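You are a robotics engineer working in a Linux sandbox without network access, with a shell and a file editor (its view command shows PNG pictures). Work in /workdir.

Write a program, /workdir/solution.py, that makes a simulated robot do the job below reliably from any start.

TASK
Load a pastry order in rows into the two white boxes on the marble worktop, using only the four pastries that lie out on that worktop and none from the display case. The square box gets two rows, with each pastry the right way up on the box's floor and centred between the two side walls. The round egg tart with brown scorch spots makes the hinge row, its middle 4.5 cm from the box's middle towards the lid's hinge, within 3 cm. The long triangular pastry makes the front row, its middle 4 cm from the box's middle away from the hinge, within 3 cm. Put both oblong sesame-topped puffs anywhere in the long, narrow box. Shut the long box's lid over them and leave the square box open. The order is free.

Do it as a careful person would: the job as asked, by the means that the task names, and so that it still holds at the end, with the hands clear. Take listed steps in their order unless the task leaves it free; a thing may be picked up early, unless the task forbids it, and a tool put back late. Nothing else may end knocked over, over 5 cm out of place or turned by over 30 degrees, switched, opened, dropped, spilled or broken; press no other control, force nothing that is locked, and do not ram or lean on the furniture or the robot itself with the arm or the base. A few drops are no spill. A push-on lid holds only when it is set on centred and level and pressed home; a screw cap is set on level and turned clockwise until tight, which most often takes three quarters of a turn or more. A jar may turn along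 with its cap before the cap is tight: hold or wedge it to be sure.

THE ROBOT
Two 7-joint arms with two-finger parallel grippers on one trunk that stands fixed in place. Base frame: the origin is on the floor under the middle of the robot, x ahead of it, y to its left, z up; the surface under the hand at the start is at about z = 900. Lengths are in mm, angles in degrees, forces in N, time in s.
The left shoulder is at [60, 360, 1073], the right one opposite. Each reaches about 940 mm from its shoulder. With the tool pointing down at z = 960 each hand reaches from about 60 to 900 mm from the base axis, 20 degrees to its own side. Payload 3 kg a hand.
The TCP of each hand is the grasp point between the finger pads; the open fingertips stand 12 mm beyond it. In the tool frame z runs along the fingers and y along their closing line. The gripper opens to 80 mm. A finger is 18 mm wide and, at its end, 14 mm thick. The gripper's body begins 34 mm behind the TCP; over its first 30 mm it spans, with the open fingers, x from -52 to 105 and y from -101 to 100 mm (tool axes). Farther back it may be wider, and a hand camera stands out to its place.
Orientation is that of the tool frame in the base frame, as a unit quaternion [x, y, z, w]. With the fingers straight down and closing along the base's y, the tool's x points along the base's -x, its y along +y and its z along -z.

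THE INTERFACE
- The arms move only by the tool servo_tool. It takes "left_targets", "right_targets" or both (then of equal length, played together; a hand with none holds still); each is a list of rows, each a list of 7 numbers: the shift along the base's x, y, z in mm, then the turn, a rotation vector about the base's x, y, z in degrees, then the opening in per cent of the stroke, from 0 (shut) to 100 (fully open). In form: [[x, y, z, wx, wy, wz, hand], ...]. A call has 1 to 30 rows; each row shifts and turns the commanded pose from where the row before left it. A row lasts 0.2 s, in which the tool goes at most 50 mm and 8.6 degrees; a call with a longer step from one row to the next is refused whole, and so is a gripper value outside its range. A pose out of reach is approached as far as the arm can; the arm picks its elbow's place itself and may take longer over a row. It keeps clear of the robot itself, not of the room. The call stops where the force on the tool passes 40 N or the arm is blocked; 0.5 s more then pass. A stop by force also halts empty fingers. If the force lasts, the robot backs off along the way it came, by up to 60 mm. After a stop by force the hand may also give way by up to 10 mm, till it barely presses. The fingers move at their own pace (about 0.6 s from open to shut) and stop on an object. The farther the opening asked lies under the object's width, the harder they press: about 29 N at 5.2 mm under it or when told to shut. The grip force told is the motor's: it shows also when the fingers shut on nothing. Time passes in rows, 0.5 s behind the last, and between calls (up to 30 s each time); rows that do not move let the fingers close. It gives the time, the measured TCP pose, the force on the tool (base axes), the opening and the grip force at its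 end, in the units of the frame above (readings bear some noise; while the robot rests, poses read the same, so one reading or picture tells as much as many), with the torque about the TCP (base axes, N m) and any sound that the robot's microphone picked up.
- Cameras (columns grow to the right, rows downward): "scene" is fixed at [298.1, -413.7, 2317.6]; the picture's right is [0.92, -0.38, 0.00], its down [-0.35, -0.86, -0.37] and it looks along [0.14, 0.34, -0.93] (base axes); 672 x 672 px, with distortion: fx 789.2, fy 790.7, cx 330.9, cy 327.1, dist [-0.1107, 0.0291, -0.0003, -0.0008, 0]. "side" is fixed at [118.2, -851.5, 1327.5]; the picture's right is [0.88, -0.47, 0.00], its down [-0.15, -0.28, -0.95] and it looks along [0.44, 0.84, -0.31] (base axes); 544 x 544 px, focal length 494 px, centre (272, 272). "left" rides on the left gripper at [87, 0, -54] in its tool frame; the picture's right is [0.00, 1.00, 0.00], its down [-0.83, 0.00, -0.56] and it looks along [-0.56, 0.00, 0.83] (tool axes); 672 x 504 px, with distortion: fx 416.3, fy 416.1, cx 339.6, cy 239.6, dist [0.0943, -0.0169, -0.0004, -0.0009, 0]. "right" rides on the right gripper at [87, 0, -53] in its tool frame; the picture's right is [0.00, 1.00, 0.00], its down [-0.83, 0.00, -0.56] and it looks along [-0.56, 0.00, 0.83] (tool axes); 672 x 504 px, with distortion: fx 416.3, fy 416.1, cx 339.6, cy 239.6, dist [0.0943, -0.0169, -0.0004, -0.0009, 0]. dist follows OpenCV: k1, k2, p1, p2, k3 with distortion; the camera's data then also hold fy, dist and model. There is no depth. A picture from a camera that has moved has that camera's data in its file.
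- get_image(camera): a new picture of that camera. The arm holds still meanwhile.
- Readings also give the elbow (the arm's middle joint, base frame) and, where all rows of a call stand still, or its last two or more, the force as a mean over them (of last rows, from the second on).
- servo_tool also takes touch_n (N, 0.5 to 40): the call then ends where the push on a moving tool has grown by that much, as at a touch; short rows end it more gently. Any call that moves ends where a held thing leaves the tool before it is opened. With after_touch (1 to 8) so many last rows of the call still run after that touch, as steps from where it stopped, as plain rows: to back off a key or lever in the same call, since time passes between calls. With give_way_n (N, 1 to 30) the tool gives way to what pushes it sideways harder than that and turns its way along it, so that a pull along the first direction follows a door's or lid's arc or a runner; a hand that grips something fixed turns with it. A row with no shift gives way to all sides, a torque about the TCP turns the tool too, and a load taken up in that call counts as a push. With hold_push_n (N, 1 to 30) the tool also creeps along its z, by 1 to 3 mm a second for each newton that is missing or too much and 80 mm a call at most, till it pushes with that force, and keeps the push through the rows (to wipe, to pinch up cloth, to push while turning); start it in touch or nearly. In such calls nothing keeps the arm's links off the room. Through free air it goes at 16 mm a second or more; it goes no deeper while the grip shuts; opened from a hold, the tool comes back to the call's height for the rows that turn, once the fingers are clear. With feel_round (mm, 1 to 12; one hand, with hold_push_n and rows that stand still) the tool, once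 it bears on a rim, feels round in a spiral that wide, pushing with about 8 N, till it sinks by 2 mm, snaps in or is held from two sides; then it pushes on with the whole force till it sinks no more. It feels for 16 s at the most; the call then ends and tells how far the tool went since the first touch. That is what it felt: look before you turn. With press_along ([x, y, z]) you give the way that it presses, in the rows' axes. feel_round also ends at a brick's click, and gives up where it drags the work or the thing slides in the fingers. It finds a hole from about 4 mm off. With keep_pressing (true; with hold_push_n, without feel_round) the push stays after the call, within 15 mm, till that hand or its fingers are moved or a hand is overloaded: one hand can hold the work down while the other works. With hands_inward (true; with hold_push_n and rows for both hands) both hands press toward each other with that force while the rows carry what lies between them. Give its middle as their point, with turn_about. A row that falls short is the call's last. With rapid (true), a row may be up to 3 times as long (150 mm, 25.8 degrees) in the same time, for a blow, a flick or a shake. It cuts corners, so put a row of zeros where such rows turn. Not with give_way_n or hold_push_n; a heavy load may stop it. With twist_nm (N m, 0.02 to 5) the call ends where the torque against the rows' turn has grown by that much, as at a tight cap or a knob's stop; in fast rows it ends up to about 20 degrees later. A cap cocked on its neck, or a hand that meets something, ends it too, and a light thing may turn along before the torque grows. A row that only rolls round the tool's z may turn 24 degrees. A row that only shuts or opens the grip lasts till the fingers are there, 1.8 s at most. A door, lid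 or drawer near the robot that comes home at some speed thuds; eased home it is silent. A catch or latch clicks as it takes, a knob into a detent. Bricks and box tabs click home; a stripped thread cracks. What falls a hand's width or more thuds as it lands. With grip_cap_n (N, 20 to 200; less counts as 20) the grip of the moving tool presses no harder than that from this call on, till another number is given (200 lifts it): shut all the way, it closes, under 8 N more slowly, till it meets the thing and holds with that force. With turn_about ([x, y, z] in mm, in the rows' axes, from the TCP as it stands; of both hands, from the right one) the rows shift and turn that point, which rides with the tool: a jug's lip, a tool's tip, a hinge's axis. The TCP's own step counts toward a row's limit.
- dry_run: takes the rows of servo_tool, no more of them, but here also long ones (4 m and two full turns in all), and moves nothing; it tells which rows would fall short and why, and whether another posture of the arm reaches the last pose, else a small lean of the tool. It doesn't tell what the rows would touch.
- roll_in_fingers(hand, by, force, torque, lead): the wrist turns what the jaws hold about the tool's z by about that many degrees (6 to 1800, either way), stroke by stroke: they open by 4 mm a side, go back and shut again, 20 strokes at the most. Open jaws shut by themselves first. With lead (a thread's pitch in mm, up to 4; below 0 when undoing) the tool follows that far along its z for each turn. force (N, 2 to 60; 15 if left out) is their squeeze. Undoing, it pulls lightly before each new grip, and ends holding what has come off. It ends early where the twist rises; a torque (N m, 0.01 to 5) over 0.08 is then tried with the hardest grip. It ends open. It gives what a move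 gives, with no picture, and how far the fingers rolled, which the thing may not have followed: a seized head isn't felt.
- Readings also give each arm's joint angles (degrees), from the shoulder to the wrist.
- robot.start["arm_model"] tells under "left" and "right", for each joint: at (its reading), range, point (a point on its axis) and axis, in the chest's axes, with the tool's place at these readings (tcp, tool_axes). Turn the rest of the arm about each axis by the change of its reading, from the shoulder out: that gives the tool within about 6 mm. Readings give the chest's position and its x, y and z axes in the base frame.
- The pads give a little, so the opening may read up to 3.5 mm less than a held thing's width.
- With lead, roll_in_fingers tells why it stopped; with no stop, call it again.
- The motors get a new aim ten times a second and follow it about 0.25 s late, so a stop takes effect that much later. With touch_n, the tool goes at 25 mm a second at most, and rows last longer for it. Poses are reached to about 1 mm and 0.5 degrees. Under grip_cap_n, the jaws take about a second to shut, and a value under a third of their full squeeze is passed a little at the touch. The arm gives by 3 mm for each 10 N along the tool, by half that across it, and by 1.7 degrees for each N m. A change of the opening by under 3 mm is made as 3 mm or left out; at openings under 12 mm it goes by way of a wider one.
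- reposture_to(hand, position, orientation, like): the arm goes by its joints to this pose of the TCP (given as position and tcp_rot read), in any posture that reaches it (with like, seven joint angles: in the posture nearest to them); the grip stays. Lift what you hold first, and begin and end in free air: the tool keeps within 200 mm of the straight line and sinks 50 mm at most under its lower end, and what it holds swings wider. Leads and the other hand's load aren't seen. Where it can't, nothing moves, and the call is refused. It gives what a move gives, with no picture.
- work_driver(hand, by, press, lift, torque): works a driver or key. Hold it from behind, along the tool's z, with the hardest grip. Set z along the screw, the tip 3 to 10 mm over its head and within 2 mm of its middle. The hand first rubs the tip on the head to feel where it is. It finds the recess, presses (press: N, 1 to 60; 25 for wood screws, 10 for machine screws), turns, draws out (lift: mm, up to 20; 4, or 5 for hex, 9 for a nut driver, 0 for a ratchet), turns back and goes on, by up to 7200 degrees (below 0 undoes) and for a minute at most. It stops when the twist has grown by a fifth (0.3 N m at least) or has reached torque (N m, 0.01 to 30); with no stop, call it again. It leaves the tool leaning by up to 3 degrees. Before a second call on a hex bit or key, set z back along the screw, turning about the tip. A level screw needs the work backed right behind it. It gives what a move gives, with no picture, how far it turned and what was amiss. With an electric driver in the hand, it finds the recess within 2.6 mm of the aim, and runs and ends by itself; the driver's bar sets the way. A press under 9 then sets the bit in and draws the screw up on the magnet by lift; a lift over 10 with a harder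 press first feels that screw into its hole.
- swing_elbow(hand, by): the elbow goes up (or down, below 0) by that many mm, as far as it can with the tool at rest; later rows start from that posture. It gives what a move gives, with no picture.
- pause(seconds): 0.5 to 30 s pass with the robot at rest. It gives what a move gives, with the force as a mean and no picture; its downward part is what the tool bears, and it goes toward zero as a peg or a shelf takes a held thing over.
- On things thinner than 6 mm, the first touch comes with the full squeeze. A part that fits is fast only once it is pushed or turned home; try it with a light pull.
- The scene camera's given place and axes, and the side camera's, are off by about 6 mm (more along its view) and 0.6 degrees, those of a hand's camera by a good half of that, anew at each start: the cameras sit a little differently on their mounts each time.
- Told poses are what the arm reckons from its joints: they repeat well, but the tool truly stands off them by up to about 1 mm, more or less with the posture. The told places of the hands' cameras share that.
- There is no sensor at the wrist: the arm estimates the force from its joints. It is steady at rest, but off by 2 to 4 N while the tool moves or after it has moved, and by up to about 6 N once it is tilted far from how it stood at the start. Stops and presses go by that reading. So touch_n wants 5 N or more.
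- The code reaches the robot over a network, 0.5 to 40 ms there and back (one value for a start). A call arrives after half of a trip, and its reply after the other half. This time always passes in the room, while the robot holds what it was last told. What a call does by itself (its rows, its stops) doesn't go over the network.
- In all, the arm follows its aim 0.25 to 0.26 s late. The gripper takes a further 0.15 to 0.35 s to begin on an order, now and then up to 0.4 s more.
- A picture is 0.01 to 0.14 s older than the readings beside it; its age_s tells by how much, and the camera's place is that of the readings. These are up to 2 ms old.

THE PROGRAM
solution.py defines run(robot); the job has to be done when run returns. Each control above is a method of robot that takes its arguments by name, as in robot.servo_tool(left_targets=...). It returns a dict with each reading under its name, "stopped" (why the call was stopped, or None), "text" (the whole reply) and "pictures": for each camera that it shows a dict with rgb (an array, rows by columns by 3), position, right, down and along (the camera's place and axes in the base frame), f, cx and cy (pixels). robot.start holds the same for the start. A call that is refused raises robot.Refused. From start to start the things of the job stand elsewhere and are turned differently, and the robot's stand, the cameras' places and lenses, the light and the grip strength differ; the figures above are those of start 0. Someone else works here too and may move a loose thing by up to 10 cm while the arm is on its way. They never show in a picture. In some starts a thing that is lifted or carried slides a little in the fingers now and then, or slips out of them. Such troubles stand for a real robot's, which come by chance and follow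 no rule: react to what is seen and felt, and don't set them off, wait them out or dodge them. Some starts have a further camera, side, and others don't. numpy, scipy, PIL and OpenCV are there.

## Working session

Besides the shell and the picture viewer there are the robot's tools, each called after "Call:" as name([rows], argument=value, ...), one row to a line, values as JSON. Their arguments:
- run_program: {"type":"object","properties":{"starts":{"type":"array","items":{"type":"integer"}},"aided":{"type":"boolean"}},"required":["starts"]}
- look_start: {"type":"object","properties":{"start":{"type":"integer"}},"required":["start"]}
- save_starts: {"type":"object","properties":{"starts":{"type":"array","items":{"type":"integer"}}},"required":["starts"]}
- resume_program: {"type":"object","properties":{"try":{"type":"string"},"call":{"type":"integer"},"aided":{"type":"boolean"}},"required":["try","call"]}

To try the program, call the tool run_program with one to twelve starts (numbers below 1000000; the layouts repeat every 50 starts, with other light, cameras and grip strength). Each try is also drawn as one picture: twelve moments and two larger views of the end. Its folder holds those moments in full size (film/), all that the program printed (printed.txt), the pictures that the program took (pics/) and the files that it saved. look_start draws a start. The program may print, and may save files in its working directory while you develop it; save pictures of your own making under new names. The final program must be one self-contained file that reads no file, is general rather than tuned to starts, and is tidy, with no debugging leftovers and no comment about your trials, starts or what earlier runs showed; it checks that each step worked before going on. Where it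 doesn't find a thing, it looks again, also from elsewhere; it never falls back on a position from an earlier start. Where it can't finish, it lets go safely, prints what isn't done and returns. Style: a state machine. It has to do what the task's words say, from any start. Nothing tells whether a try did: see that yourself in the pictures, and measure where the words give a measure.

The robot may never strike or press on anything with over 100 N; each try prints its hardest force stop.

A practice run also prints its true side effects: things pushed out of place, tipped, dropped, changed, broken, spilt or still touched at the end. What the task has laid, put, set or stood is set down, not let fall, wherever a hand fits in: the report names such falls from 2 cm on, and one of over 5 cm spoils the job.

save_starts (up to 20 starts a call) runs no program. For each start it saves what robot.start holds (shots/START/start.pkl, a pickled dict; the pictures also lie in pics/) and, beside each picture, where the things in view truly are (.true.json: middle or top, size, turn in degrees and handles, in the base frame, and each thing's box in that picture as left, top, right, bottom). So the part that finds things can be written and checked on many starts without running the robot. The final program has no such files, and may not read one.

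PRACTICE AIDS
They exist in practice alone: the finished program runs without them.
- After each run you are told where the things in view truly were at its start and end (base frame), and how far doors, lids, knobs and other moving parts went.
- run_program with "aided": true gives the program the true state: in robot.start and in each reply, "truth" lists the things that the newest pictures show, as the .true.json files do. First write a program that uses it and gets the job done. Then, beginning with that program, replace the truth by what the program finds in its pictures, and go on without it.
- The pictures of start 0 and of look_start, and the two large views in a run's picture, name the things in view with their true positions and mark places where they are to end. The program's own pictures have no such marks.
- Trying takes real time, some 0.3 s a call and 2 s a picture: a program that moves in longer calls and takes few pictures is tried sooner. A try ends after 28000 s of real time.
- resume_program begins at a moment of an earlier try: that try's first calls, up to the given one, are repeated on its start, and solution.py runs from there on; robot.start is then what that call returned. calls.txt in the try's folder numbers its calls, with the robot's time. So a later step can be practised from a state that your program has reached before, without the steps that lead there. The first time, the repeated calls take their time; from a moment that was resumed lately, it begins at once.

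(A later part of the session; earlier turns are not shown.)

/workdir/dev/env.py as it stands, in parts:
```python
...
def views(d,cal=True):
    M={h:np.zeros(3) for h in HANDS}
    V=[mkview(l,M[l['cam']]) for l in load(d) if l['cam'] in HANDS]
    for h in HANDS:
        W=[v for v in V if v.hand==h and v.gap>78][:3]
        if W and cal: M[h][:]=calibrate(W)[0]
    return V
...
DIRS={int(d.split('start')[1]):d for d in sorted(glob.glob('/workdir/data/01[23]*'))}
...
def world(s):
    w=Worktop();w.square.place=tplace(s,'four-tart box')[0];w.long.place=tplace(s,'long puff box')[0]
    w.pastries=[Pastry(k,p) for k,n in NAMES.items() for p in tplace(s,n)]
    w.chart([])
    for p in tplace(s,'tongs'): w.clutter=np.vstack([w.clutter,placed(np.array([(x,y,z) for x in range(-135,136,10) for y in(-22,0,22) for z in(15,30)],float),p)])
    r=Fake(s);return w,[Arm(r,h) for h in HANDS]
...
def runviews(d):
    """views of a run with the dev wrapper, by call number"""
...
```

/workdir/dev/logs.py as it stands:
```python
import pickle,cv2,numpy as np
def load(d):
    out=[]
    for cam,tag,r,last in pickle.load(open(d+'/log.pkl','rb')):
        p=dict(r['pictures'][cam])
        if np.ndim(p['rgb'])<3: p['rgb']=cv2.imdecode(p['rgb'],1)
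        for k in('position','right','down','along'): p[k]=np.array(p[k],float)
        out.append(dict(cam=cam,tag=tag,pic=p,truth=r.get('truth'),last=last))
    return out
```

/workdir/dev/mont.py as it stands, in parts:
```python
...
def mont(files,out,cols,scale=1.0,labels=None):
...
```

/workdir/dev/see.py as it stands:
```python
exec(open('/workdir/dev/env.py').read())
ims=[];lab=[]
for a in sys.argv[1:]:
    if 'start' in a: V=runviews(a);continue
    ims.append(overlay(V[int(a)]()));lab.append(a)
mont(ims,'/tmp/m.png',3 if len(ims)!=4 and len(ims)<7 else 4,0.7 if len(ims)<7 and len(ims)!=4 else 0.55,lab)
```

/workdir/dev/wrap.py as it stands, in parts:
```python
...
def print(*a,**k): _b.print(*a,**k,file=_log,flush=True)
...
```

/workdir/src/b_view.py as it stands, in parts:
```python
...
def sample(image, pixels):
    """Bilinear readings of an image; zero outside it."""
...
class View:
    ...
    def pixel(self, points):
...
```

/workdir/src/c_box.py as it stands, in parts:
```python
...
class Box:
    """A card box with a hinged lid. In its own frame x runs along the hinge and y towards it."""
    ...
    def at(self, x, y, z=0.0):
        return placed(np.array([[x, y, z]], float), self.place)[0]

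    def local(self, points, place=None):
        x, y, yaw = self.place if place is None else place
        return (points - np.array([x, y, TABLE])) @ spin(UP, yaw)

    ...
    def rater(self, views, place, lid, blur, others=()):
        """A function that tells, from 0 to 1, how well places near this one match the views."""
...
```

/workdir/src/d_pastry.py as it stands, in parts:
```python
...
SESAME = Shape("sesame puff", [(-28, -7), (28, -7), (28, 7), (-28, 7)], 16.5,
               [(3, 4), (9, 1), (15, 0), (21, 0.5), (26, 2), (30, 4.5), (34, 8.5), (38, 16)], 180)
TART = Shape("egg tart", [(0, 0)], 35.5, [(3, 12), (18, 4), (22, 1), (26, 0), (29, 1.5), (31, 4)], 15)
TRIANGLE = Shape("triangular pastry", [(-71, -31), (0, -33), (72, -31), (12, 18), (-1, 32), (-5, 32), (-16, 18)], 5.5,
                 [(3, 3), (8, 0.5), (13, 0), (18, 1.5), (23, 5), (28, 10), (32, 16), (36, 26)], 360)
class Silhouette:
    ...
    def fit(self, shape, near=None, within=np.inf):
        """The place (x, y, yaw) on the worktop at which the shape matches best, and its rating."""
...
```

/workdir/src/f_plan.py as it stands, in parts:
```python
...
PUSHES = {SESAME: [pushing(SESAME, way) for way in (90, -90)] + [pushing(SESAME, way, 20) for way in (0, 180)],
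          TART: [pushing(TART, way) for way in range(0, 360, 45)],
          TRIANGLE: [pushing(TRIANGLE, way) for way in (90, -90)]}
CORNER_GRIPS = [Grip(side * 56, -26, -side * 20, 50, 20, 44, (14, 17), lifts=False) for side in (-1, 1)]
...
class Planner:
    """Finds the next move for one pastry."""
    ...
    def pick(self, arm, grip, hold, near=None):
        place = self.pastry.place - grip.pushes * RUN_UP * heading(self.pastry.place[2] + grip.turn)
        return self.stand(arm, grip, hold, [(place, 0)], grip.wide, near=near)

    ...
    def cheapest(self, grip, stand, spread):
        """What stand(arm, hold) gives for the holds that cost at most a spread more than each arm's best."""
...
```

```bash
cd /workdir && cat runs/019_start*/out.txt | cut -c1-220
```

```text
SURVEY call 0 t=0
  found [('ses', [410.0, -244.0, 119.0]), ('ses', [352.0, -399.0, 176.0]), ('egg', [657.0, 243.0, 12.0]), ('tri', [465.0, 323.0, -97.0])] [array([568.,  18., -97.]), array([ 559., -384.,  -97.])] 756 [array([ 0.8,  4.7, 
42.3 x 42.2 7:40 9:21 (42.6, 1.7) (42.6, 2.6) | dz -2 tilt 0 off -0
42.3 yaw 42.6 7:21 (43.3, 2.1) (43.3, 1.4) | dz 0 tilt 0 off 1
42.3 y 42.2 7:39 9:22 (42.6, 1.6) (42.6, 1.7) | dz -1 tilt 0 off 0
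42.3 plain 42.6 7:39 9:22 (43.3, 1.2) (43.3, 1.6) | dz 0 tilt 0 off 2
42.3 steps 42.2 42:1/0.2 40:2/1.2 38:2/1.4 36:2/1.2 34:1/1.8 31:1/2.0 30:1/2.0 28:1/1.9 26:-0/2.6 24:0/1.6 22:1/2.2 20:1/2.0 (42.9, 2.0) (42.9, 1.6) | dz -1 tilt 0 off 0
41.5 x 41.8 7:41 9:38 11:20 (42.6, 2.8) (42.6, 1.7) | dz 0 tilt 0 off 0
41.5 yaw 41.4 7:40 9:21 (42.2, 2.2) (42.2, 3.0) | dz 0 tilt 0 off -0
41.5 y 41.4 7:41 9:20 (42.2, 3.1) (42.2, 2.4) | dz 0 tilt 0 off 0
41.5 plain 42.2 7:40 9:38 11:21 (42.6, 2.2) (42.6, 2.0) | dz 0 tilt 0 off 1
41.5 steps 41.4 42:2/0.4 41:3/0.7 39:2/1.5 37:4/1.4 34:3/2.2 32:3/2.6 31:2/2.1 28:2/2.2 26:3/3.4 24:3/2.6 23:3/1.6 20:2/1.9 (42.2, 2.2) (42.2, 2.5) | dz 0 tilt 0 off 1
42.3 x 42.2 7:38 9:20 (42.9, 2.3) (42.9, 1.4) | dz 0 tilt 0 off 3
42.3 yaw 41.8 7:38 9:31 11:21 (42.6, 2.5) (42.6, 1.9) | dz 0 tilt 0 off 2
42.3 y 42.6 7:20 (42.9, 1.8) (42.9, 1.8) | dz 0 tilt 0 off 1
42.3 plain 42.2 7:35 9:22 (42.6, 1.8) (42.6, 2.0) | dz 0 tilt 0 off 1
42.3 steps 42.6 41:0/0.0 39:1/0.4 38:1/0.5 36:2/0.8 34:3/1.3 31:3/1.1 30:3/1.9 28:3/1.4 26:2/2.1 24:3/2.4 22:2/2.2 20:3/2.4 (42.9, 2.0) (42.9, 2.0) | dz -1 tilt 0 off 1
41.5 x 41.0 7:38 9:31 11:20 (41.8, 2.8) (41.8, 2.4) | dz 0 tilt 0 off 2
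41.5 yaw 41.8 7:35 9:21 (42.6, 2.2) (42.6, 1.9) | dz -1 tilt 0 off 1
41.5 y 41.4 7:33 9:20 (42.2, 2.3) (42.2, 2.4) | dz -1 tilt 0 off 3
41.5 plain 41.0 7:37 9:34 11:20 (41.8, 2.5) (41.8, 2.3) | dz 0 tilt 0 off 3
41.5 steps 41.8 42:0/0.0 40:1/0.1 38:2/1.1 36:3/1.5 34:3/0.8 32:3/1.6 30:4/2.3 28:3/1.6 26:3/1.6 25:2/2.3 22:2/2.4 21:2/2.5 (42.6, 1.9) (42.6, 1.8) | dz 0 tilt 0 off 1
END calls 311 t 337.0 cpu 2.303626372
SURVEY call 0 t=0
  found [('ses', [508.0, -115.0, 29.0]), ('ses', [471.0, -216.0, 12.0]), ('egg', [618.0, 450.0, 24.0]), ('tri', [417.0, 488.0, -86.0])] [array([560.,  87.,  13.]), array([ 620., -288.,  -86.])] 756 [array([ 0.8, -1.8,  4
42.3 x 42.0 7:39 9:22 (42.6, 2.0) (42.6, 2.0) | dz -1 tilt 0 off -0
42.3 yaw 42.6 7:38 9:22 (43.1, 1.4) (43.1, 2.1) | dz -1 tilt 0 off -1
42.3 y 42.0 7:39 9:22 (42.6, 2.3) (42.6, 1.9) | dz -1 tilt 0 off 0
42.3 plain 42.6 7:40 9:22 (43.1, 1.3) (43.1, 1.7) | dz -1 tilt 0 off -0
42.3 steps 42.0 43:1/0.3 42:2/0.3 40:3/1.2 38:2/1.2 35:3/1.2 34:2/1.2 32:2/2.1 30:3/2.1 28:3/1.6 26:4/2.9 23:3/1.7 21:3/2.4 (42.6, 2.0) (42.6, 1.7) | dz 0 tilt 0 off -0
41.5 x 41.7 7:42 9:21 (42.3, 1.9) (42.3, 2.4) | dz -1 tilt 0 off -3
41.5 yaw 41.2 7:41 9:20 (42.0, 1.8) (42.0, 2.5) | dz -1 tilt 0 off -2
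41.5 y 42.0 7:39 9:22 (42.6, 2.2) (42.3, 1.6) | dz -1 tilt 0 off 1
41.5 plain 41.4 7:41 9:21 (42.0, 2.6) (42.0, 2.4) | dz -2 tilt 0 off -1
41.5 steps 41.2 43:-1/0.1 42:0/0.9 41:5/1.3 38:4/1.7 36:2/2.5 34:0/2.5 32:2/1.9 30:2/2.0 29:2/2.4 26:2/2.3 24:2/2.2 22:2/2.9 (41.7, 1.9) (41.7, 1.8) | dz -1 tilt 0 off -1
42.3 x 42.8 7:20 (43.4, 1.1) (43.1, 1.4) | dz -1 tilt 0 off 1
42.3 yaw 42.3 7:20 (42.8, 1.8) (42.6, 1.5) | dz 0 tilt 0 off -1
42.3 y 42.6 7:31 9:20 (43.4, 1.7) (43.1, 1.7) | dz -1 tilt 0 off -1
42.3 plain 42.3 7:35 9:22 (42.6, 1.9) (42.6, 2.1) | dz -1 tilt 0 off 0
42.3 steps 42.6 41:-0/0.0 39:0/0.1 37:1/0.0 36:4/0.8 34:5/1.2 32:3/1.5 30:2/1.0 28:3/1.2 26:3/1.3 24:3/1.0 22:4/2.2 20:4/1.8 (43.1, 2.0) (43.1, 1.8) | dz -1 tilt 0 off 1
41.5 x 41.2 7:36 9:22 (42.0, 2.7) (42.0, 2.3) | dz -1 tilt 0 off 2
41.5 yaw 42.0 7:32 9:21 (42.6, 1.5) (42.6, 1.4) | dz 0 tilt 0 off 0
41.5 y 41.4 7:33 9:20 (42.3, 2.2) (42.0, 2.2) | dz -1 tilt 0 off 1
41.5 plain 41.2 7:38 9:22 (42.0, 2.9) (42.0, 3.0) | dz -1 tilt 0 off 2
41.5 steps 41.7 41:0/0.0 39:1/0.4 38:4/0.9 36:4/0.9 34:3/1.2 32:3/1.7 30:3/2.0 28:3/1.7 26:2/2.4 24:3/2.6 22:3/2.4 20:4/2.6 (42.6, 2.2) (42.6, 2.0) | dz -1 tilt 0 off 0
END calls 306 t 324.2 cpu 2.319919189
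```

```bash
cd /workdir; cat dev/layouts.py | head -60; ls *.png /tmp/m1.png /tmp/m2.png 2>/dev/null; export OMP_NUM_THREADS=1 OPENBLAS_NUM_THREADS=1; (python dev/plans.py $(seq 0 2 39) > /tmp/p0.txt 2>&1 &); (python dev/plans.py $(seq 1 2 39) > /tmp/p1.txt 2>&1 &)
```

```text
import json,glob,os,pickle,numpy as np,cv2
def truth(s):
    seen={}
    for f in sorted(glob.glob(f'/workdir/shots/{s}/pics/*.true.json')):
        for t in json.load(open(f))['things']:
            if 'top' in t: continue
            seen[(t['name'],tuple(t['centre']))]=t
    return [seen[k] for k in sorted(seen)]
def start(s): return pickle.load(open(f'/workdir/shots/{s}/start.pkl','rb'))
def draw(s,sc=0.26):
    im=np.full((int(1000*sc),int(1800*sc),3),255,np.uint8)
    P=lambda x,y:(int((950-y)*sc),int((950-x)*sc))
    def rect(c,sz,yaw,col):
        a=np.radians(yaw);u=np.array([np.cos(a),np.sin(a)]);v=np.array([-u[1],u[0]])
        pts=[P(*(np.array(c[:2])+i*u*sz[0]/2+j*v*sz[1]/2)) for i,j in((1,1),(1,-1),(-1,-1),(-1,1))]
        cv2.polylines(im,[np.array(pts)],True,col,1,cv2.LINE_AA)
        return u,v
    for t in truth(s):
        n=t['name']
        if 'moves' in t: continue
        if n=='portuguese egg tart': cv2.circle(im,P(*t['centre'][:2]),int(36*sc),(0,160,255),-1);continue
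        col={'curry puff':(0,0,255),'sesame pork puff':(0,150,0)}.get(n,(0,0,0))
        u,v=rect(t['centre'],t['size'],t['yaw'],col)
        if n=='four-tart box': rect(np.array(t['centre'][:2])+v*(90+38),(180,76),t['yaw'],(255,0,0))
        if n=='long puff box': rect(np.array(t['centre'][:2])+v*(50+7),(190,14),t['yaw'],(255,0,0))
    for y in(360,-360):
        cv2.circle(im,P(60,y),4,(0,0,0),-1);cv2.circle(im,P(60,y),int(790*sc),(200,200,200),1)
    st=start(s)
    cv2.putText(im,f"{s} {'S' if 'side' in st['pictures'] else ''}",(5,25),0,0.7,(0,0,0),2)
    cv2.rectangle(im,(0,0),(im.shape[1]-1,im.shape[0]-1),(0,0,0))
    return im
if __name__=='__main__':
    import sys;sys.path.insert(0,'dev');from mont import mont
    mont([draw(s) for s in range(20,40)],'dev/m1.png',4)
    mont([draw(s) for s in range(0,20)],'dev/m2.png',4)
    for s in range(40):
        T=truth(s)
        print(s,sorted(set((t['name'][:9],tuple(t['size'])) for t in T if 'size' in t and t['name'] not in('tongs',))) if s in(20,30,39) else '',[t['now'] for t in T if 'now' in t],len([t for t in T if 'puff'==t['name'][-4:] or t['name'][-4:]=='tart']),set(t['foot_top_z'][0] for t in T if 'size' in t),set(t['name'] for t in T)-{'tongs','curry puff','four-tart box','four-tart box lid','long puff box','long puff box lid','portuguese egg tart','sesame pork puff'})
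```

View /workdir/dev/m2.png

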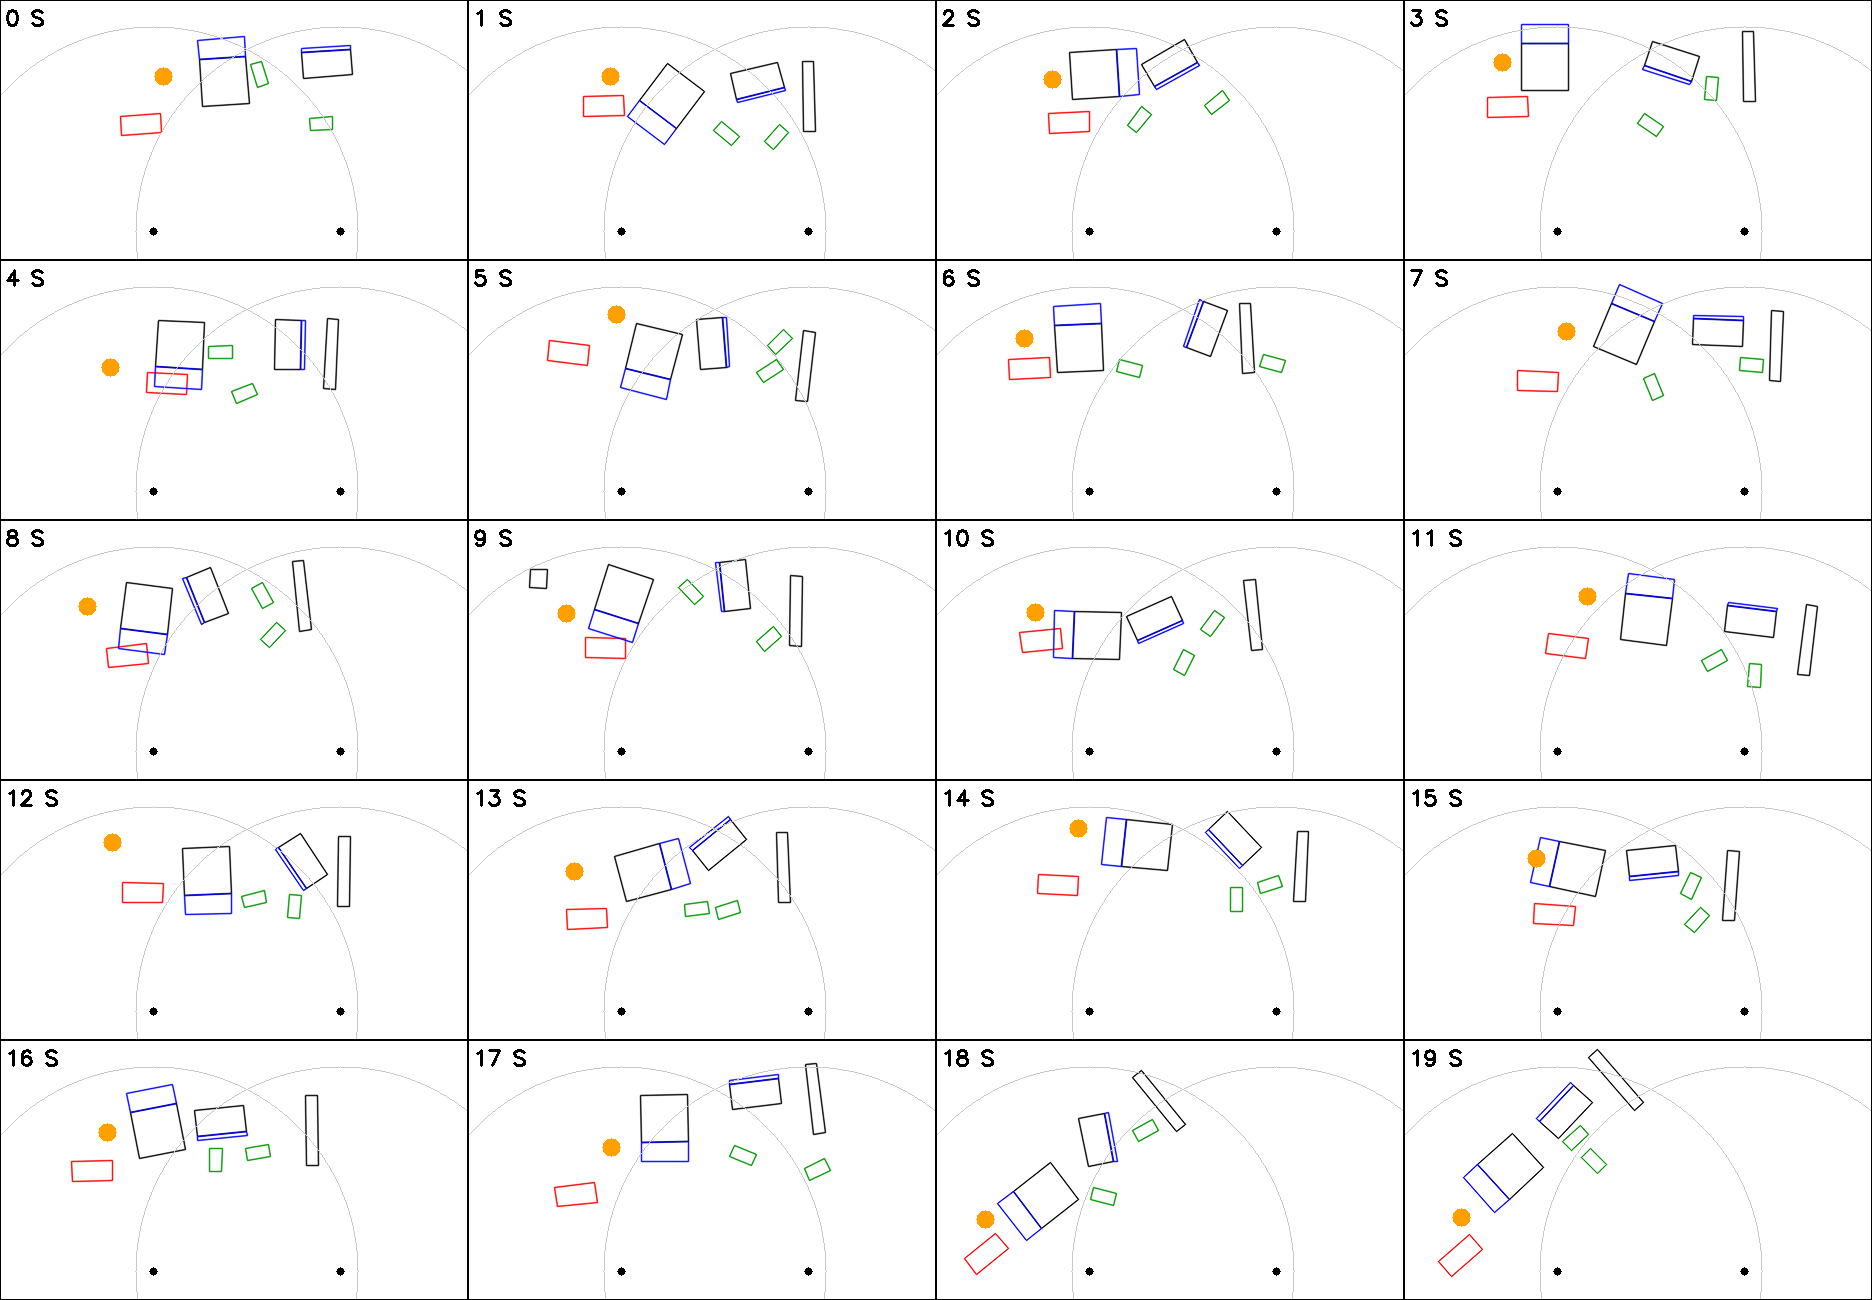

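View /workdir/dev/m1.png

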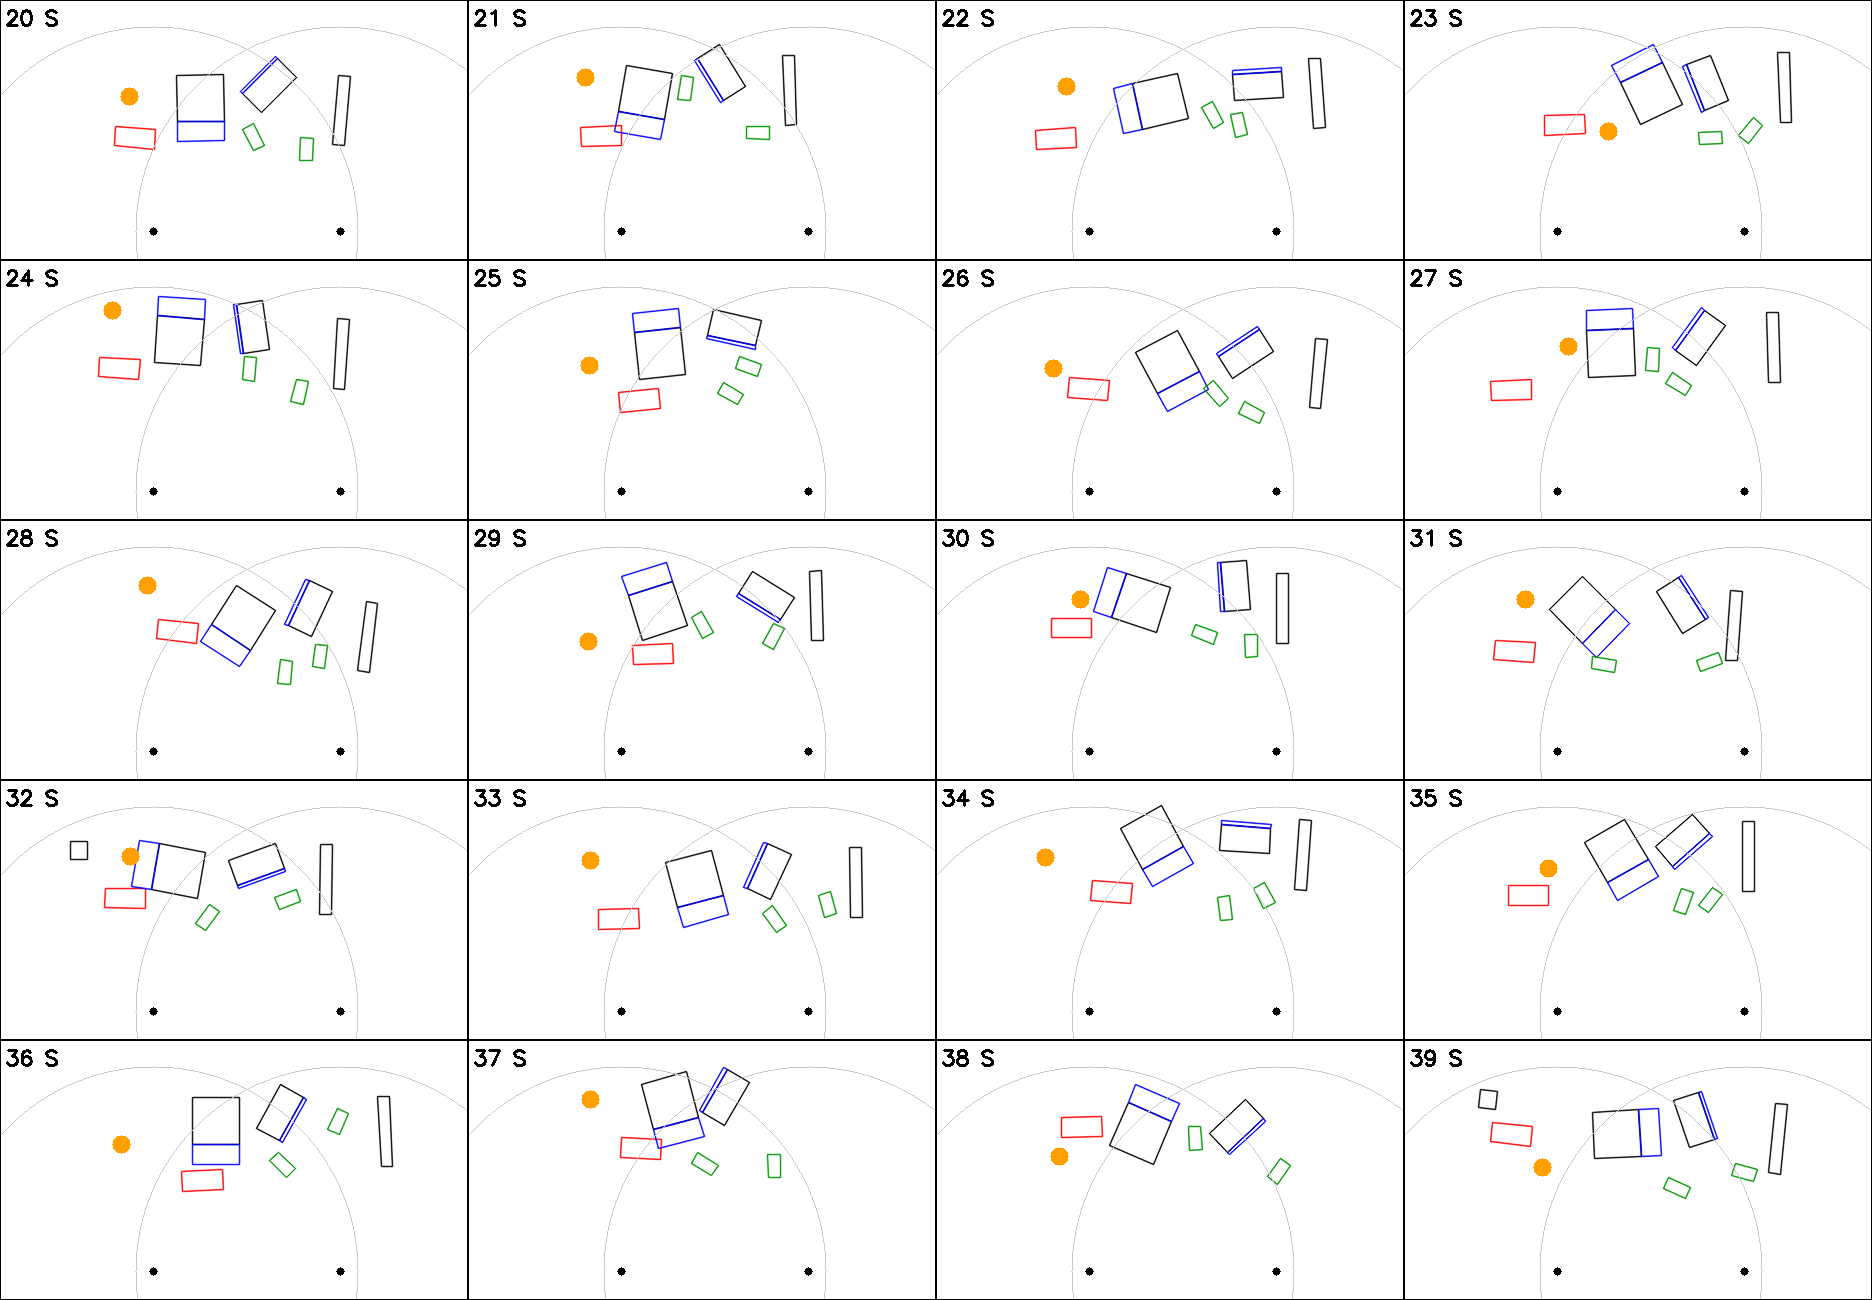

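```bash
cd /workdir && sed -n '/^SHUT/,$p' runs/018_start22/out.txt | grep -v "truth \[" | grep -v '^    ' | cut -c1-200; sleep 420; cat /tmp/p0.txt /tmp/p1.txt | sort -n
```

```text
SHUT call 195 t=259
  box #207 long box 0.44 [ 620.5 -286.4  -86.4] lid 98 changed [ 0.5  1.6 -0.4] err [ 0.5  0.6 -0.4] z 901 tilt 0 [98.0]
  box #250 long box 0.25 [ 623.8 -285.   -86.4] lid 0 changed [3.4 1.4 0. ] err [ 3.8  2.  -0.4] z 901 tilt 0 [-0.0]
CHOOSE call 250 t=316
  move triangular pastry boxed left (0, 0) cost 0.5 4.7 [417. 488. -86.] -> [564.7  66.5 193. ] cpu 1
APPROACH call 250 t=316
  sight #260 tri True 0.76 [416.8 491.  -85.9] err [-0.2  3.   0.1] z 918 tilt 0
  sight #262 tri True 0.73 [417.  491.5 -85.9] err [0.  3.5 0.1] z 918 tilt 0
GRIP call 263 t=334
CARRY call 267 t=340
  track #269 True 0.95 z 934 tilt 0 err [-0.2  3.3  0.1] z 934 tilt 0
  track #271 True 0.94 z 988 tilt 0 err [-0.6  3.7  0.1] z 988 tilt 0
SET_DOWN call 280 t=369
  track #281 True 0.70 z 991 tilt 0 err [-2.8 -0.5  0.4] z 992 tilt 0
RELEASE call 285 t=374
LOCATE call 289 t=378
  sight #294 tri True 0.57 [567.5  68.3 372.3] err [ 0.5  0.3 -0.7] z 922 tilt 0
CHOOSE call 294 t=383
  move triangular pastry PUSH right (0, 0) cost 0.7 0.1 [567.5  68.3 372.3] -> [569.4  46.1 373. ] cpu 0
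APPROACH call 294 t=383
  sight #311 tri True 0.43 [564.   70.8 372.5] err [-3.   2.8 -0.5] z 922 tilt 0
  sight #313 tri True 0.39 [563.1  73.1 373.1] err [-3.9  5.1  0.1] z 922 tilt 0
GRIP call 314 t=407
SLIDE call 315 t=409
RELEASE call 319 t=412
LOCATE call 321 t=414
  sight #326 tri True 0.48 [578.5  47.  373.1] err [ 3.5  1.  -0.9] z 922 tilt 0
CHOOSE call 326 t=419
  move egg tart boxed left (0, 0) cost 0.4 10.3 [618. 450.  24.] -> [552.1 121.1 103. ] cpu 2
APPROACH call 326 t=419
  sight #339 egg True 0.94 [616.9 451.3  24. ] err [-1.1  1.3  0. ] z 915 tilt 0
  sight #341 egg True 0.89 [617.  450.9  24. ] err [-1.   0.9  0. ] z 915 tilt 0
GRIP call 342 t=439
CARRY call 346 t=446
  track #349 True 0.99 z 932 tilt 0 err [-1.1  0.8  0. ] z 931 tilt 0
  track #351 True 0.99 z 985 tilt 0 err [-1.1  1.2  0. ] z 985 tilt 0
SET_DOWN call 360 t=474
  track #361 True 0.93 z 986 tilt 0 err [-0.3 -0.   0. ] z 986 tilt 0
RELEASE call 365 t=478
LOCATE call 369 t=482
  sight #374 egg True 0.54 [551.3 123.2 103. ] err [-0.7  2.2  0. ] z 919 tilt 0
CHOOSE call 374 t=487
CHECK call 374 t=487
  box #385 square box 0.47 [559.8  87.6  13.3] lid 115 changed [-0.2  0.6  0.3] err [-0.2  0.6  0.3] z 901 tilt 0 [115.0]
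END calls 392 t 509.5 cpu 77.721714367
0 ses r (-13,0) c11 (9,3) | ses r (-18,-5) c24 (1,4) | tri l (0,0) c5 (10,4) | nudge (0, 0) | egg l (-5,0) c4 (12,7) 8
1 ses l (-13,0) c11 (9,3) | ses r (-13,0) c11 (9,3) | tri l (-25,0) c16 (7,2) | nudge (0, 0) | egg l (-13,0) c7 (11,7) 12
2 ses l (-13,0) c11 (9,3) | ses l (-13,0) c11 (9,3) | tri l (-5,0) c7 (6,4) | nudge (0, 0) | egg l (-9,0) c6 (12,5) 10
3 ses r (-13,0) c11 (9,3) | ses r (-18,0) c14 (9,2) | tri l (0,0) c5 (10,4) | nudge (0, 0) | egg l (-5,0) c4 (12,7) 8
4 ses l (-13,0) c11 (9,3) | ses l (-9,5) c19 (5,2) | tri DRAG[5,100,45] l (-18,0) c8 (6,6) | tri l (-5,0) c10 (3,4) | nudge (-9, 0) | egg l (-13,0) c7 (11,7) 20
5 ses l (-13,0) c11 (9,3) | ses l (-13,0) c11 (9,3) | tri l (0,0) c5 (10,4) | nudge (-5, 0) | egg l (-13,0) c7 (11,7) 9
6 ses r (-13,0) c11 (9,3) | ses r (-13,0) c11 (9,3) | tri l (0,0) c5 (10,4) | nudge (0, 0) | egg l (-5,0) c4 (12,7) 8
7 ses r (-13,0) c11 (9,3) | ses r (-13,0) c11 (9,3) | tri l (0,0) c5 (10,4) | nudge (0, 0) | egg l (-5,0) c4 (12,7) 9
8 ses r (-13,0) c11 (9,3) | ses r (-13,0) c11 (9,3) | tri DRAG[-16,42,45] l (0,0) c2 (8,8) | tri l (-5,0) c6 (9,4) | nudge (-5, 0) | egg l (-13,0) c7 (11,7) 15
9 ses r (-13,0) c11 (9,3) | ses r (-9,5) c18 (6,2) | tri DRAG[-11,44,45] l (-5,0) c4 (7,7) | tri l (0,0) c5 (10,4) | nudge (-5, 0) | egg l (-18,0) c9 (10,8) 20
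10 ses l (-13,0) c11 (9,3) | ses r (-13,0) c11 (9,3) | tri NONE puts=43 | nudge (0, 0) | egg l (25,0) c14 (10,5) 16
11 ses r (-13,0) c11 (9,3) | ses r (-13,0) c11 (9,3) | tri l (0,0) c5 (10,4) | nudge (0, 0) | egg l (-5,0) c4 (12,7) 9
12 ses r (-13,0) c11 (9,3) | ses r (-13,0) c11 (9,3) | tri l (-5,0) c6 (9,4) | nudge (0, 0) | egg l (-18,0) c9 (11,8) 9
13 ses r (-13,0) c11 (9,3) | ses r (-13,0) c11 (9,3) | tri l (0,0) c5 (10,4) | nudge (0, 0) | egg l (-5,0) c4 (12,7) 11
14 ses r (-13,0) c11 (9,3) | ses r (-13,0) c11 (9,3) | tri l (0,0) c5 (10,4) | nudge (0, 0) | egg l (-18,0) c9 (11,8) 8
15 ses l (-13,0) c11 (9,3) | ses l (-25,-5) c22 (8,2) | tri l (0,0) c8 (6,4) | nudge (0, 0) | egg NONE puts=8 15
16 ses l (-13,0) c11 (9,3) | ses r (-13,0) c11 (9,3) | tri l (0,0) c5 (10,4) | nudge (0, 0) | egg l (-5,0) c4 (12,7) 12
17 ses r (-13,0) c11 (9,3) | ses r (-13,0) c11 (9,3) | tri l (0,0) c5 (10,4) | nudge (-9, 0) | egg l (-13,0) c8 (11,7) 10
18 ses l (-18,-5) c15 (8,6) | ses l (-13,0) c15 (9,3) | tri l (8,0) c8 (9,4) | nudge (0, 0) | egg l (25,0) c14 (10,5) 7
19 ses l (-13,0) c11 (9,3) | ses push[-110,69,0] l (0,0) c3 (6,7) | ses l (-13,0) c11 (9,3) | tri l (0,0) c5 (10,4) | nudge (0, 0) | egg l (-18,0) c9 (11,8) 21
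20 ses r (-13,0) c11 (9,3) | ses r (-13,0) c11 (9,3) | tri l (0,0) c6 (10,3) | nudge (0, 0) | egg l (-18,0) c9 (11,8) 13
21 ses r (-13,0) c11 (9,3) | ses r (-13,0) c17 (3,3) | tri l (-5,0) c6 (9,4) | nudge (-5, 0) | egg l (-13,0) c7 (11,7) 11
22 ses r (-13,0) c11 (9,3) | ses r (-13,0) c12 (7,3) | tri l (0,0) c5 (10,4) | nudge (0, 0) | egg l (0,0) c11 (13,2) 8
23 ses r (-13,0) c13 (5,3) | ses r (-13,0) c11 (9,3) | tri l (0,0) c5 (10,4) | nudge (0, 0) | egg r (-5,0) c4 (12,7) 10
24 ses r (-13,0) c11 (9,3) | ses r (-13,0) c11 (9,3) | tri l (0,0) c5 (10,4) | nudge (0, 0) | egg l (-5,0) c4 (12,7) 9
25 ses r (-13,0) c11 (9,3) | ses r (-25,10) c33 (2,1) | tri r (0,0) c8 (6,4) | nudge (0, 0) | egg l (-5,0) c4 (12,7) 12
26 ses l (-13,0) c11 (9,3) | ses r (-13,0) c13 (7,3) | tri l (8,0) c10 (9,2) | nudge (-5, 0) | egg l (-18,0) c9 (11,8) 12
27 ses r (-13,5) c14 (6,6) | ses r (-13,-5) c16 (8,5) | tri l (0,0) c5 (10,4) | nudge (0, 0) | egg l (-5,0) c4 (12,7) 9
28 ses r (-13,0) c11 (9,3) | ses r (-13,0) c11 (9,3) | tri l (0,0) c5 (10,4) | nudge (0, 0) | egg l (-13,0) c7 (11,7) 9
29 ses r (-13,0) c11 (9,3) | ses r (-13,0) c11 (9,3) | tri l (16,-5) c18 (3,6) | nudge (0, 0) | egg l (-5,0) c4 (12,7) 10
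30 ses r (-13,0) c11 (9,3) | ses r (-13,5) c15 (6,5) | tri l (0,0) c5 (10,4) | nudge (0, 0) | egg l (-25,0) c15 (6,5) 8
31 ses r (-18,5) c15 (8,6) | ses l (-13,0) c11 (9,3) | tri l (16,0) c12 (8,2) | nudge (16, 0) | egg l (-18,0) c9 (11,8) 12
32 ses l (-13,0) c11 (9,3) | ses r (-13,5) c15 (6,5) | tri l (-5,0) c6 (9,4) | nudge (0, 0) | egg LIFT[-122,44,0] l (42,0) c15 (2,10) | egg l (-5,0) c4 (12,7) 20
33 ses r (-13,0) c11 (9,3) | ses r (-13,0) c11 (9,3) | tri l (-25,0) c16 (7,2) | nudge (-9, 0) | egg l (-18,0) c9 (11,6) 11
34 ses r (-13,0) c11 (9,3) | ses r (-13,0) c11 (9,3) | tri l (-25,0) c16 (7,2) | nudge (-13, 0) | egg l (-18,0) c9 (11,6) 9
35 ses r (-13,0) c11 (9,3) | ses r (-13,0) c11 (9,3) | tri l (-25,0) c16 (7,2) | nudge (-13, 0) | egg l (-18,0) c9 (11,6) 11
36 ses l (-13,0) c11 (9,3) | ses LIFT[-40,57,0] r (0,0) c1 (11,11) | ses l (-18,0) c13 (9,2) | tri DRAG[-4,70,0] l (0,0) c2 (8,8) | tri l (-5,0) c6 (9,4) | nudge (0, 0) | egg l (-18,0) c9 (11,8) 41
37 ses r (-13,0) c11 (9,3) | ses r (-13,0) c11 (9,3) | tri l (-9,0) c9 (9,3) | nudge (-13, 0) | egg l (-18,0) c9 (11,6) 11
38 ses l (-13,0) c11 (9,3) | ses l (-13,5) c16 (8,2) | tri l (0,0) c5 (10,4) | nudge (0, 0) | egg l (-5,0) c4 (12,7) 10
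39 ses r (-13,0) c11 (9,3) | ses r (-13,0) c11 (9,3) | tri l (0,0) c5 (10,4) | nudge (0, 0) | egg l (-5,0) c4 (12,7) 11
```

```bash
cd /workdir && python - <<'EOF'
exec(open('dev/env.py').read())
V=runviews('018_start22');print([(n,v.tag) for n,v in V.items() if n>195])
EOF
python dev/see.py 018_start22 242 246 250 294 311 313 326 374
```

```text
[(198, 'shut'), (203, 'shut'), (207, 'shut'), (214, 'shut'), (216, 'shut'), (218, 'shut'), (220, 'shut'), (222, 'shut'), (224, 'shut'), (226, 'shut'), (228, 'shut'), (230, 'shut'), (232, 'shut'), (234, 'shut'), (236, 'shut'), (243, 'shut'), (246, 'shut'), (250, 'shut'), (260, 'approach'), (262, 'approach'), (267, 'grip'), (269, 'carry'), (271, 'carry'), (281, 'set_down'), (283, 'set_down'), (285, 'set_down'), (294, 'locate'), (311, 'approach'), (313, 'approach'), (317, 'slide'), (319, 'slide'), (326, 'locate'), (339, 'approach'), (341, 'approach'), (346, 'grip'), (349, 'carry'), (351, 'carry'), (361, 'set_down'), (363, 'set_down'), (365, 'set_down'), (374, 'locate'), (377, 'check'), (381, 'check'), (385, 'check')]Traceback (most recent call last):
  File "/workdir/dev/see.py", line 5, in <module>
    ims.append(overlay(V[int(a)]()));lab.append(a)
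                       ~^^^^^^^^
KeyError: 242
```

```bash
cd /workdir && python dev/see.py 018_start22 243 246 250 294 311 313 326 374
```

```text
(no output)
```

View /tmp/m.png

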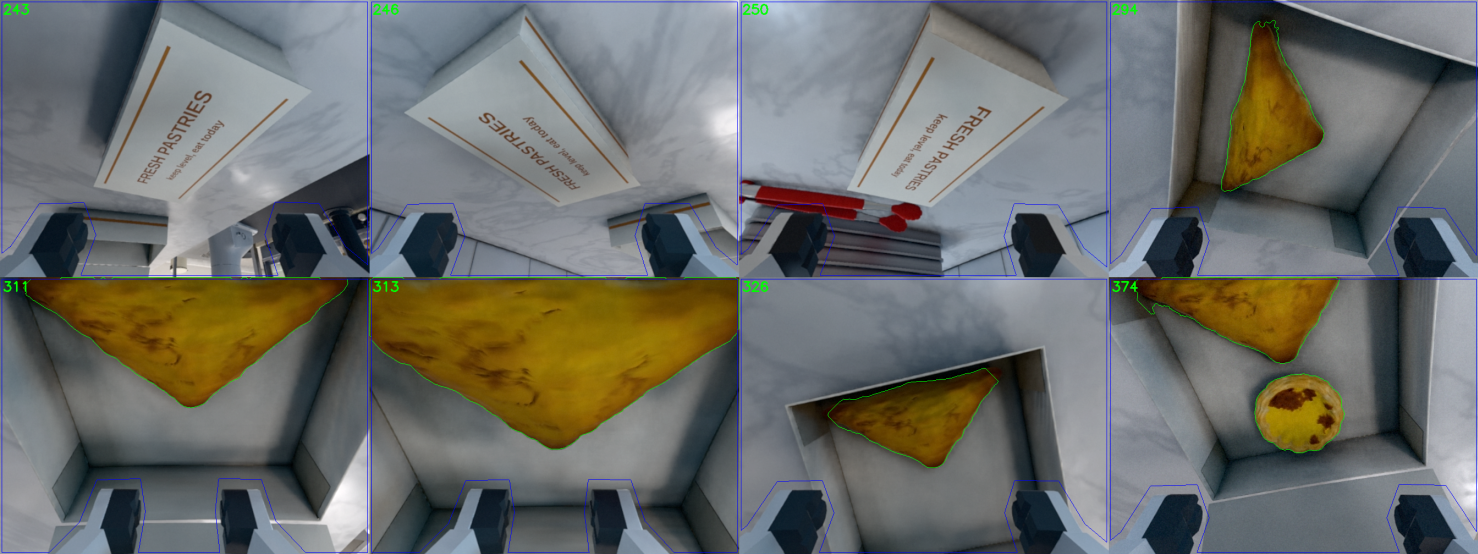

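```bash
cd /workdir && export OMP_NUM_THREADS=1 OPENBLAS_NUM_THREADS=1; python - <<'EOF'
exec(open('dev/env.py').read())
V=runviews('018_start22');vs=[V[n]() for n in(243,246,250)]
b=Box('l',190,100,52,0);p=np.array([620,-287.5,-86.])
for lid in(-3,0,3,6,10,20,40,98):
    b.lid=lid;print(lid,b.rater(vs,p,lid,1.5)(p[None]),b.fit(vs,p,blurs=(1.5,)))
for s,sh in((10,TRIANGLE),(10,TART),(15,TART),(32,TART)):
    w,arms=world(s);w.long.lid=0
    for q in w.pastries:
        if q.shape is SESAME: q.place=w.long.place.copy()
        if q.shape is TRIANGLE and s!=10: q.place=np.r_[w.square.at(0,-42)[:2],w.square.place[2]]
    p=[q for q in w.pastries if q.shape is sh][0];P=Planner(w,arms,p)
    print(s,sh.name,w.square.local(np.r_[p.place[:2],900]),p.place,w.square.place)
    for g in [P.grip]+PUSHES[sh]+CORNER_GRIPS*(sh is TRIANGLE):
        pk=P.cheapest(g,lambda a,h:P.pick(a,g,h),1)[:2]
        print('  ',round(g.x),round(g.y),g.turn,[(q.arm.hand[0],q.hold,round(q.cost,1)) for q in pk])
EOF
```

```text
-3 [0.25] (array([ 623.6 , -288.4 ,  -86.15]), 0.3732238132927937)
0 [0.22] (array([ 623.9, -285.4,  -86.3]), 0.3406954431443683)
3 [0.2] (array([ 622.7, -286.3,  -86. ]), 0.3624249426571504)
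6 [0.19] (array([ 623.6, -287.2,  -86.3]), 0.38088517482951006)
10 [0.19] (array([ 623.6, -288.4,  -86. ]), 0.38732851033363375)
20 [0.15] (array([ 619.4, -289. ,  -86. ]), 0.18143157477072103)
40 [0.12] (array([ 624.2, -288.7,  -86.3]), 0.2661420932881405)
98 [0.14] (array([ 623.9 , -289.  ,  -86.45]), 0.35466711155715436)
10 triangular pastry [-27.53 215.17   0.  ] [486. 546. -84.] [506. 330.  -2.]
   -2 0 0 [('l', (33, 0), np.float64(6.8)), ('l', (-33, 0), np.float64(10.6))]
   0 -47 90 []
   0 34 -90 []
   -56 -26 20 [('l', (-25, 0), np.float64(8.1)), ('l', (25, 0), np.float64(8.3))]
   56 -26 -20 []
10 egg tart [ 78.61 241.89   0.  ] [593. 569. 107.] [506. 330.  -2.]
   0 0 0 [('l', (-25, 0), np.float64(4.7)), ('l', (25, 0), np.float64(4.8))]
   -40 0 0 [('l', (42, 0), np.float64(7.8)), ('l', (-33, 0), np.float64(11.2))]
   -28 -28 45 []
   0 -40 90 []
   28 -28 135 [('l', (-13, 0), np.float64(11.1))]
   40 0 180 [('l', (16, 0), np.float64(3.4)), ('l', (-18, 0), np.float64(3.4))]
   28 28 225 [('l', (42, 0), np.float64(11.5)), ('l', (-33, 0), np.float64(12.5))]
   0 40 270 []
   -28 28 315 [('l', (-33, 0), np.float64(12.2))]
15 egg tart [  7.25 163.07   0.  ] [649. 440.  10.] [608. 282. -12.]
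   0 0 0 []
   -40 0 0 []
   -28 -28 45 []
   0 -40 90 []
   28 -28 135 []
   40 0 180 []
   28 28 225 []
   0 40 270 [('l', (42, 0), np.float64(7.8)), ('l', (-33, 0), np.float64(8.3))]
   -28 28 315 []
32 egg tart [ 22.39 189.77   0.  ] [655. 447. -80.] [600. 264. -10.]
   0 0 0 [('l', (-33, 0), np.float64(14.3)), ('l', (42, 0), np.float64(14.9))]
   -40 0 0 [('l', (33, 0), np.float64(6.2)), ('l', (-33, 0), np.float64(7.1))]
   -28 -28 45 []
   0 -40 90 []
   28 -28 135 []
   40 0 180 []
   28 28 225 []
   0 40 270 []
   -28 28 315 []
```

```bash
cd /workdir && export OMP_NUM_THREADS=1 OPENBLAS_NUM_THREADS=1; cat > dev/ortho.py <<'EOF'
def ortho(views,sc=3,x0=100,x1=1100,y0=-900,y1=1100):
    X,Y=np.meshgrid(np.arange(x1,x0,-sc),np.arange(y1,y0,-sc),indexing='ij');P=np.dstack([X,Y,np.full(X.shape,900.)])
    st=[]
    for v in views:
        px=v.pixel(P);c=sample(v.rgb,px).astype(np.float32);c[sample(v.free,px)==0]=np.nan;st.append(c)
    import warnings;warnings.simplefilter('ignore')
    im=np.nan_to_num(np.nanmedian(st,axis=0))[:,:,::-1].astype(np.uint8).copy()
    return im,lambda p:(int((y1-p[1])/sc),int((x1-p[0])/sc))
EOF
python - <<'EOF'
exec(open('dev/env.py').read());exec(open('dev/ortho.py').read())
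print(sorted(DIRS))
ims=[]
for d in('014_start11','014_start22'):
    V=[l() for l in runviews(d).values() if l.tag in('survey','measure')];ims.append(ortho(V)[0])
for s in(10,18):
    ims.append(ortho([v for v in views(DIRS[s]) if v.tcp[2]>1200])[0])
mont(ims,'/tmp/m.png',2,1)
EOF
```

```text
[1, 2, 4, 6, 9, 10, 13, 15, 17, 18, 19, 24, 31, 34, 37, 39]
```

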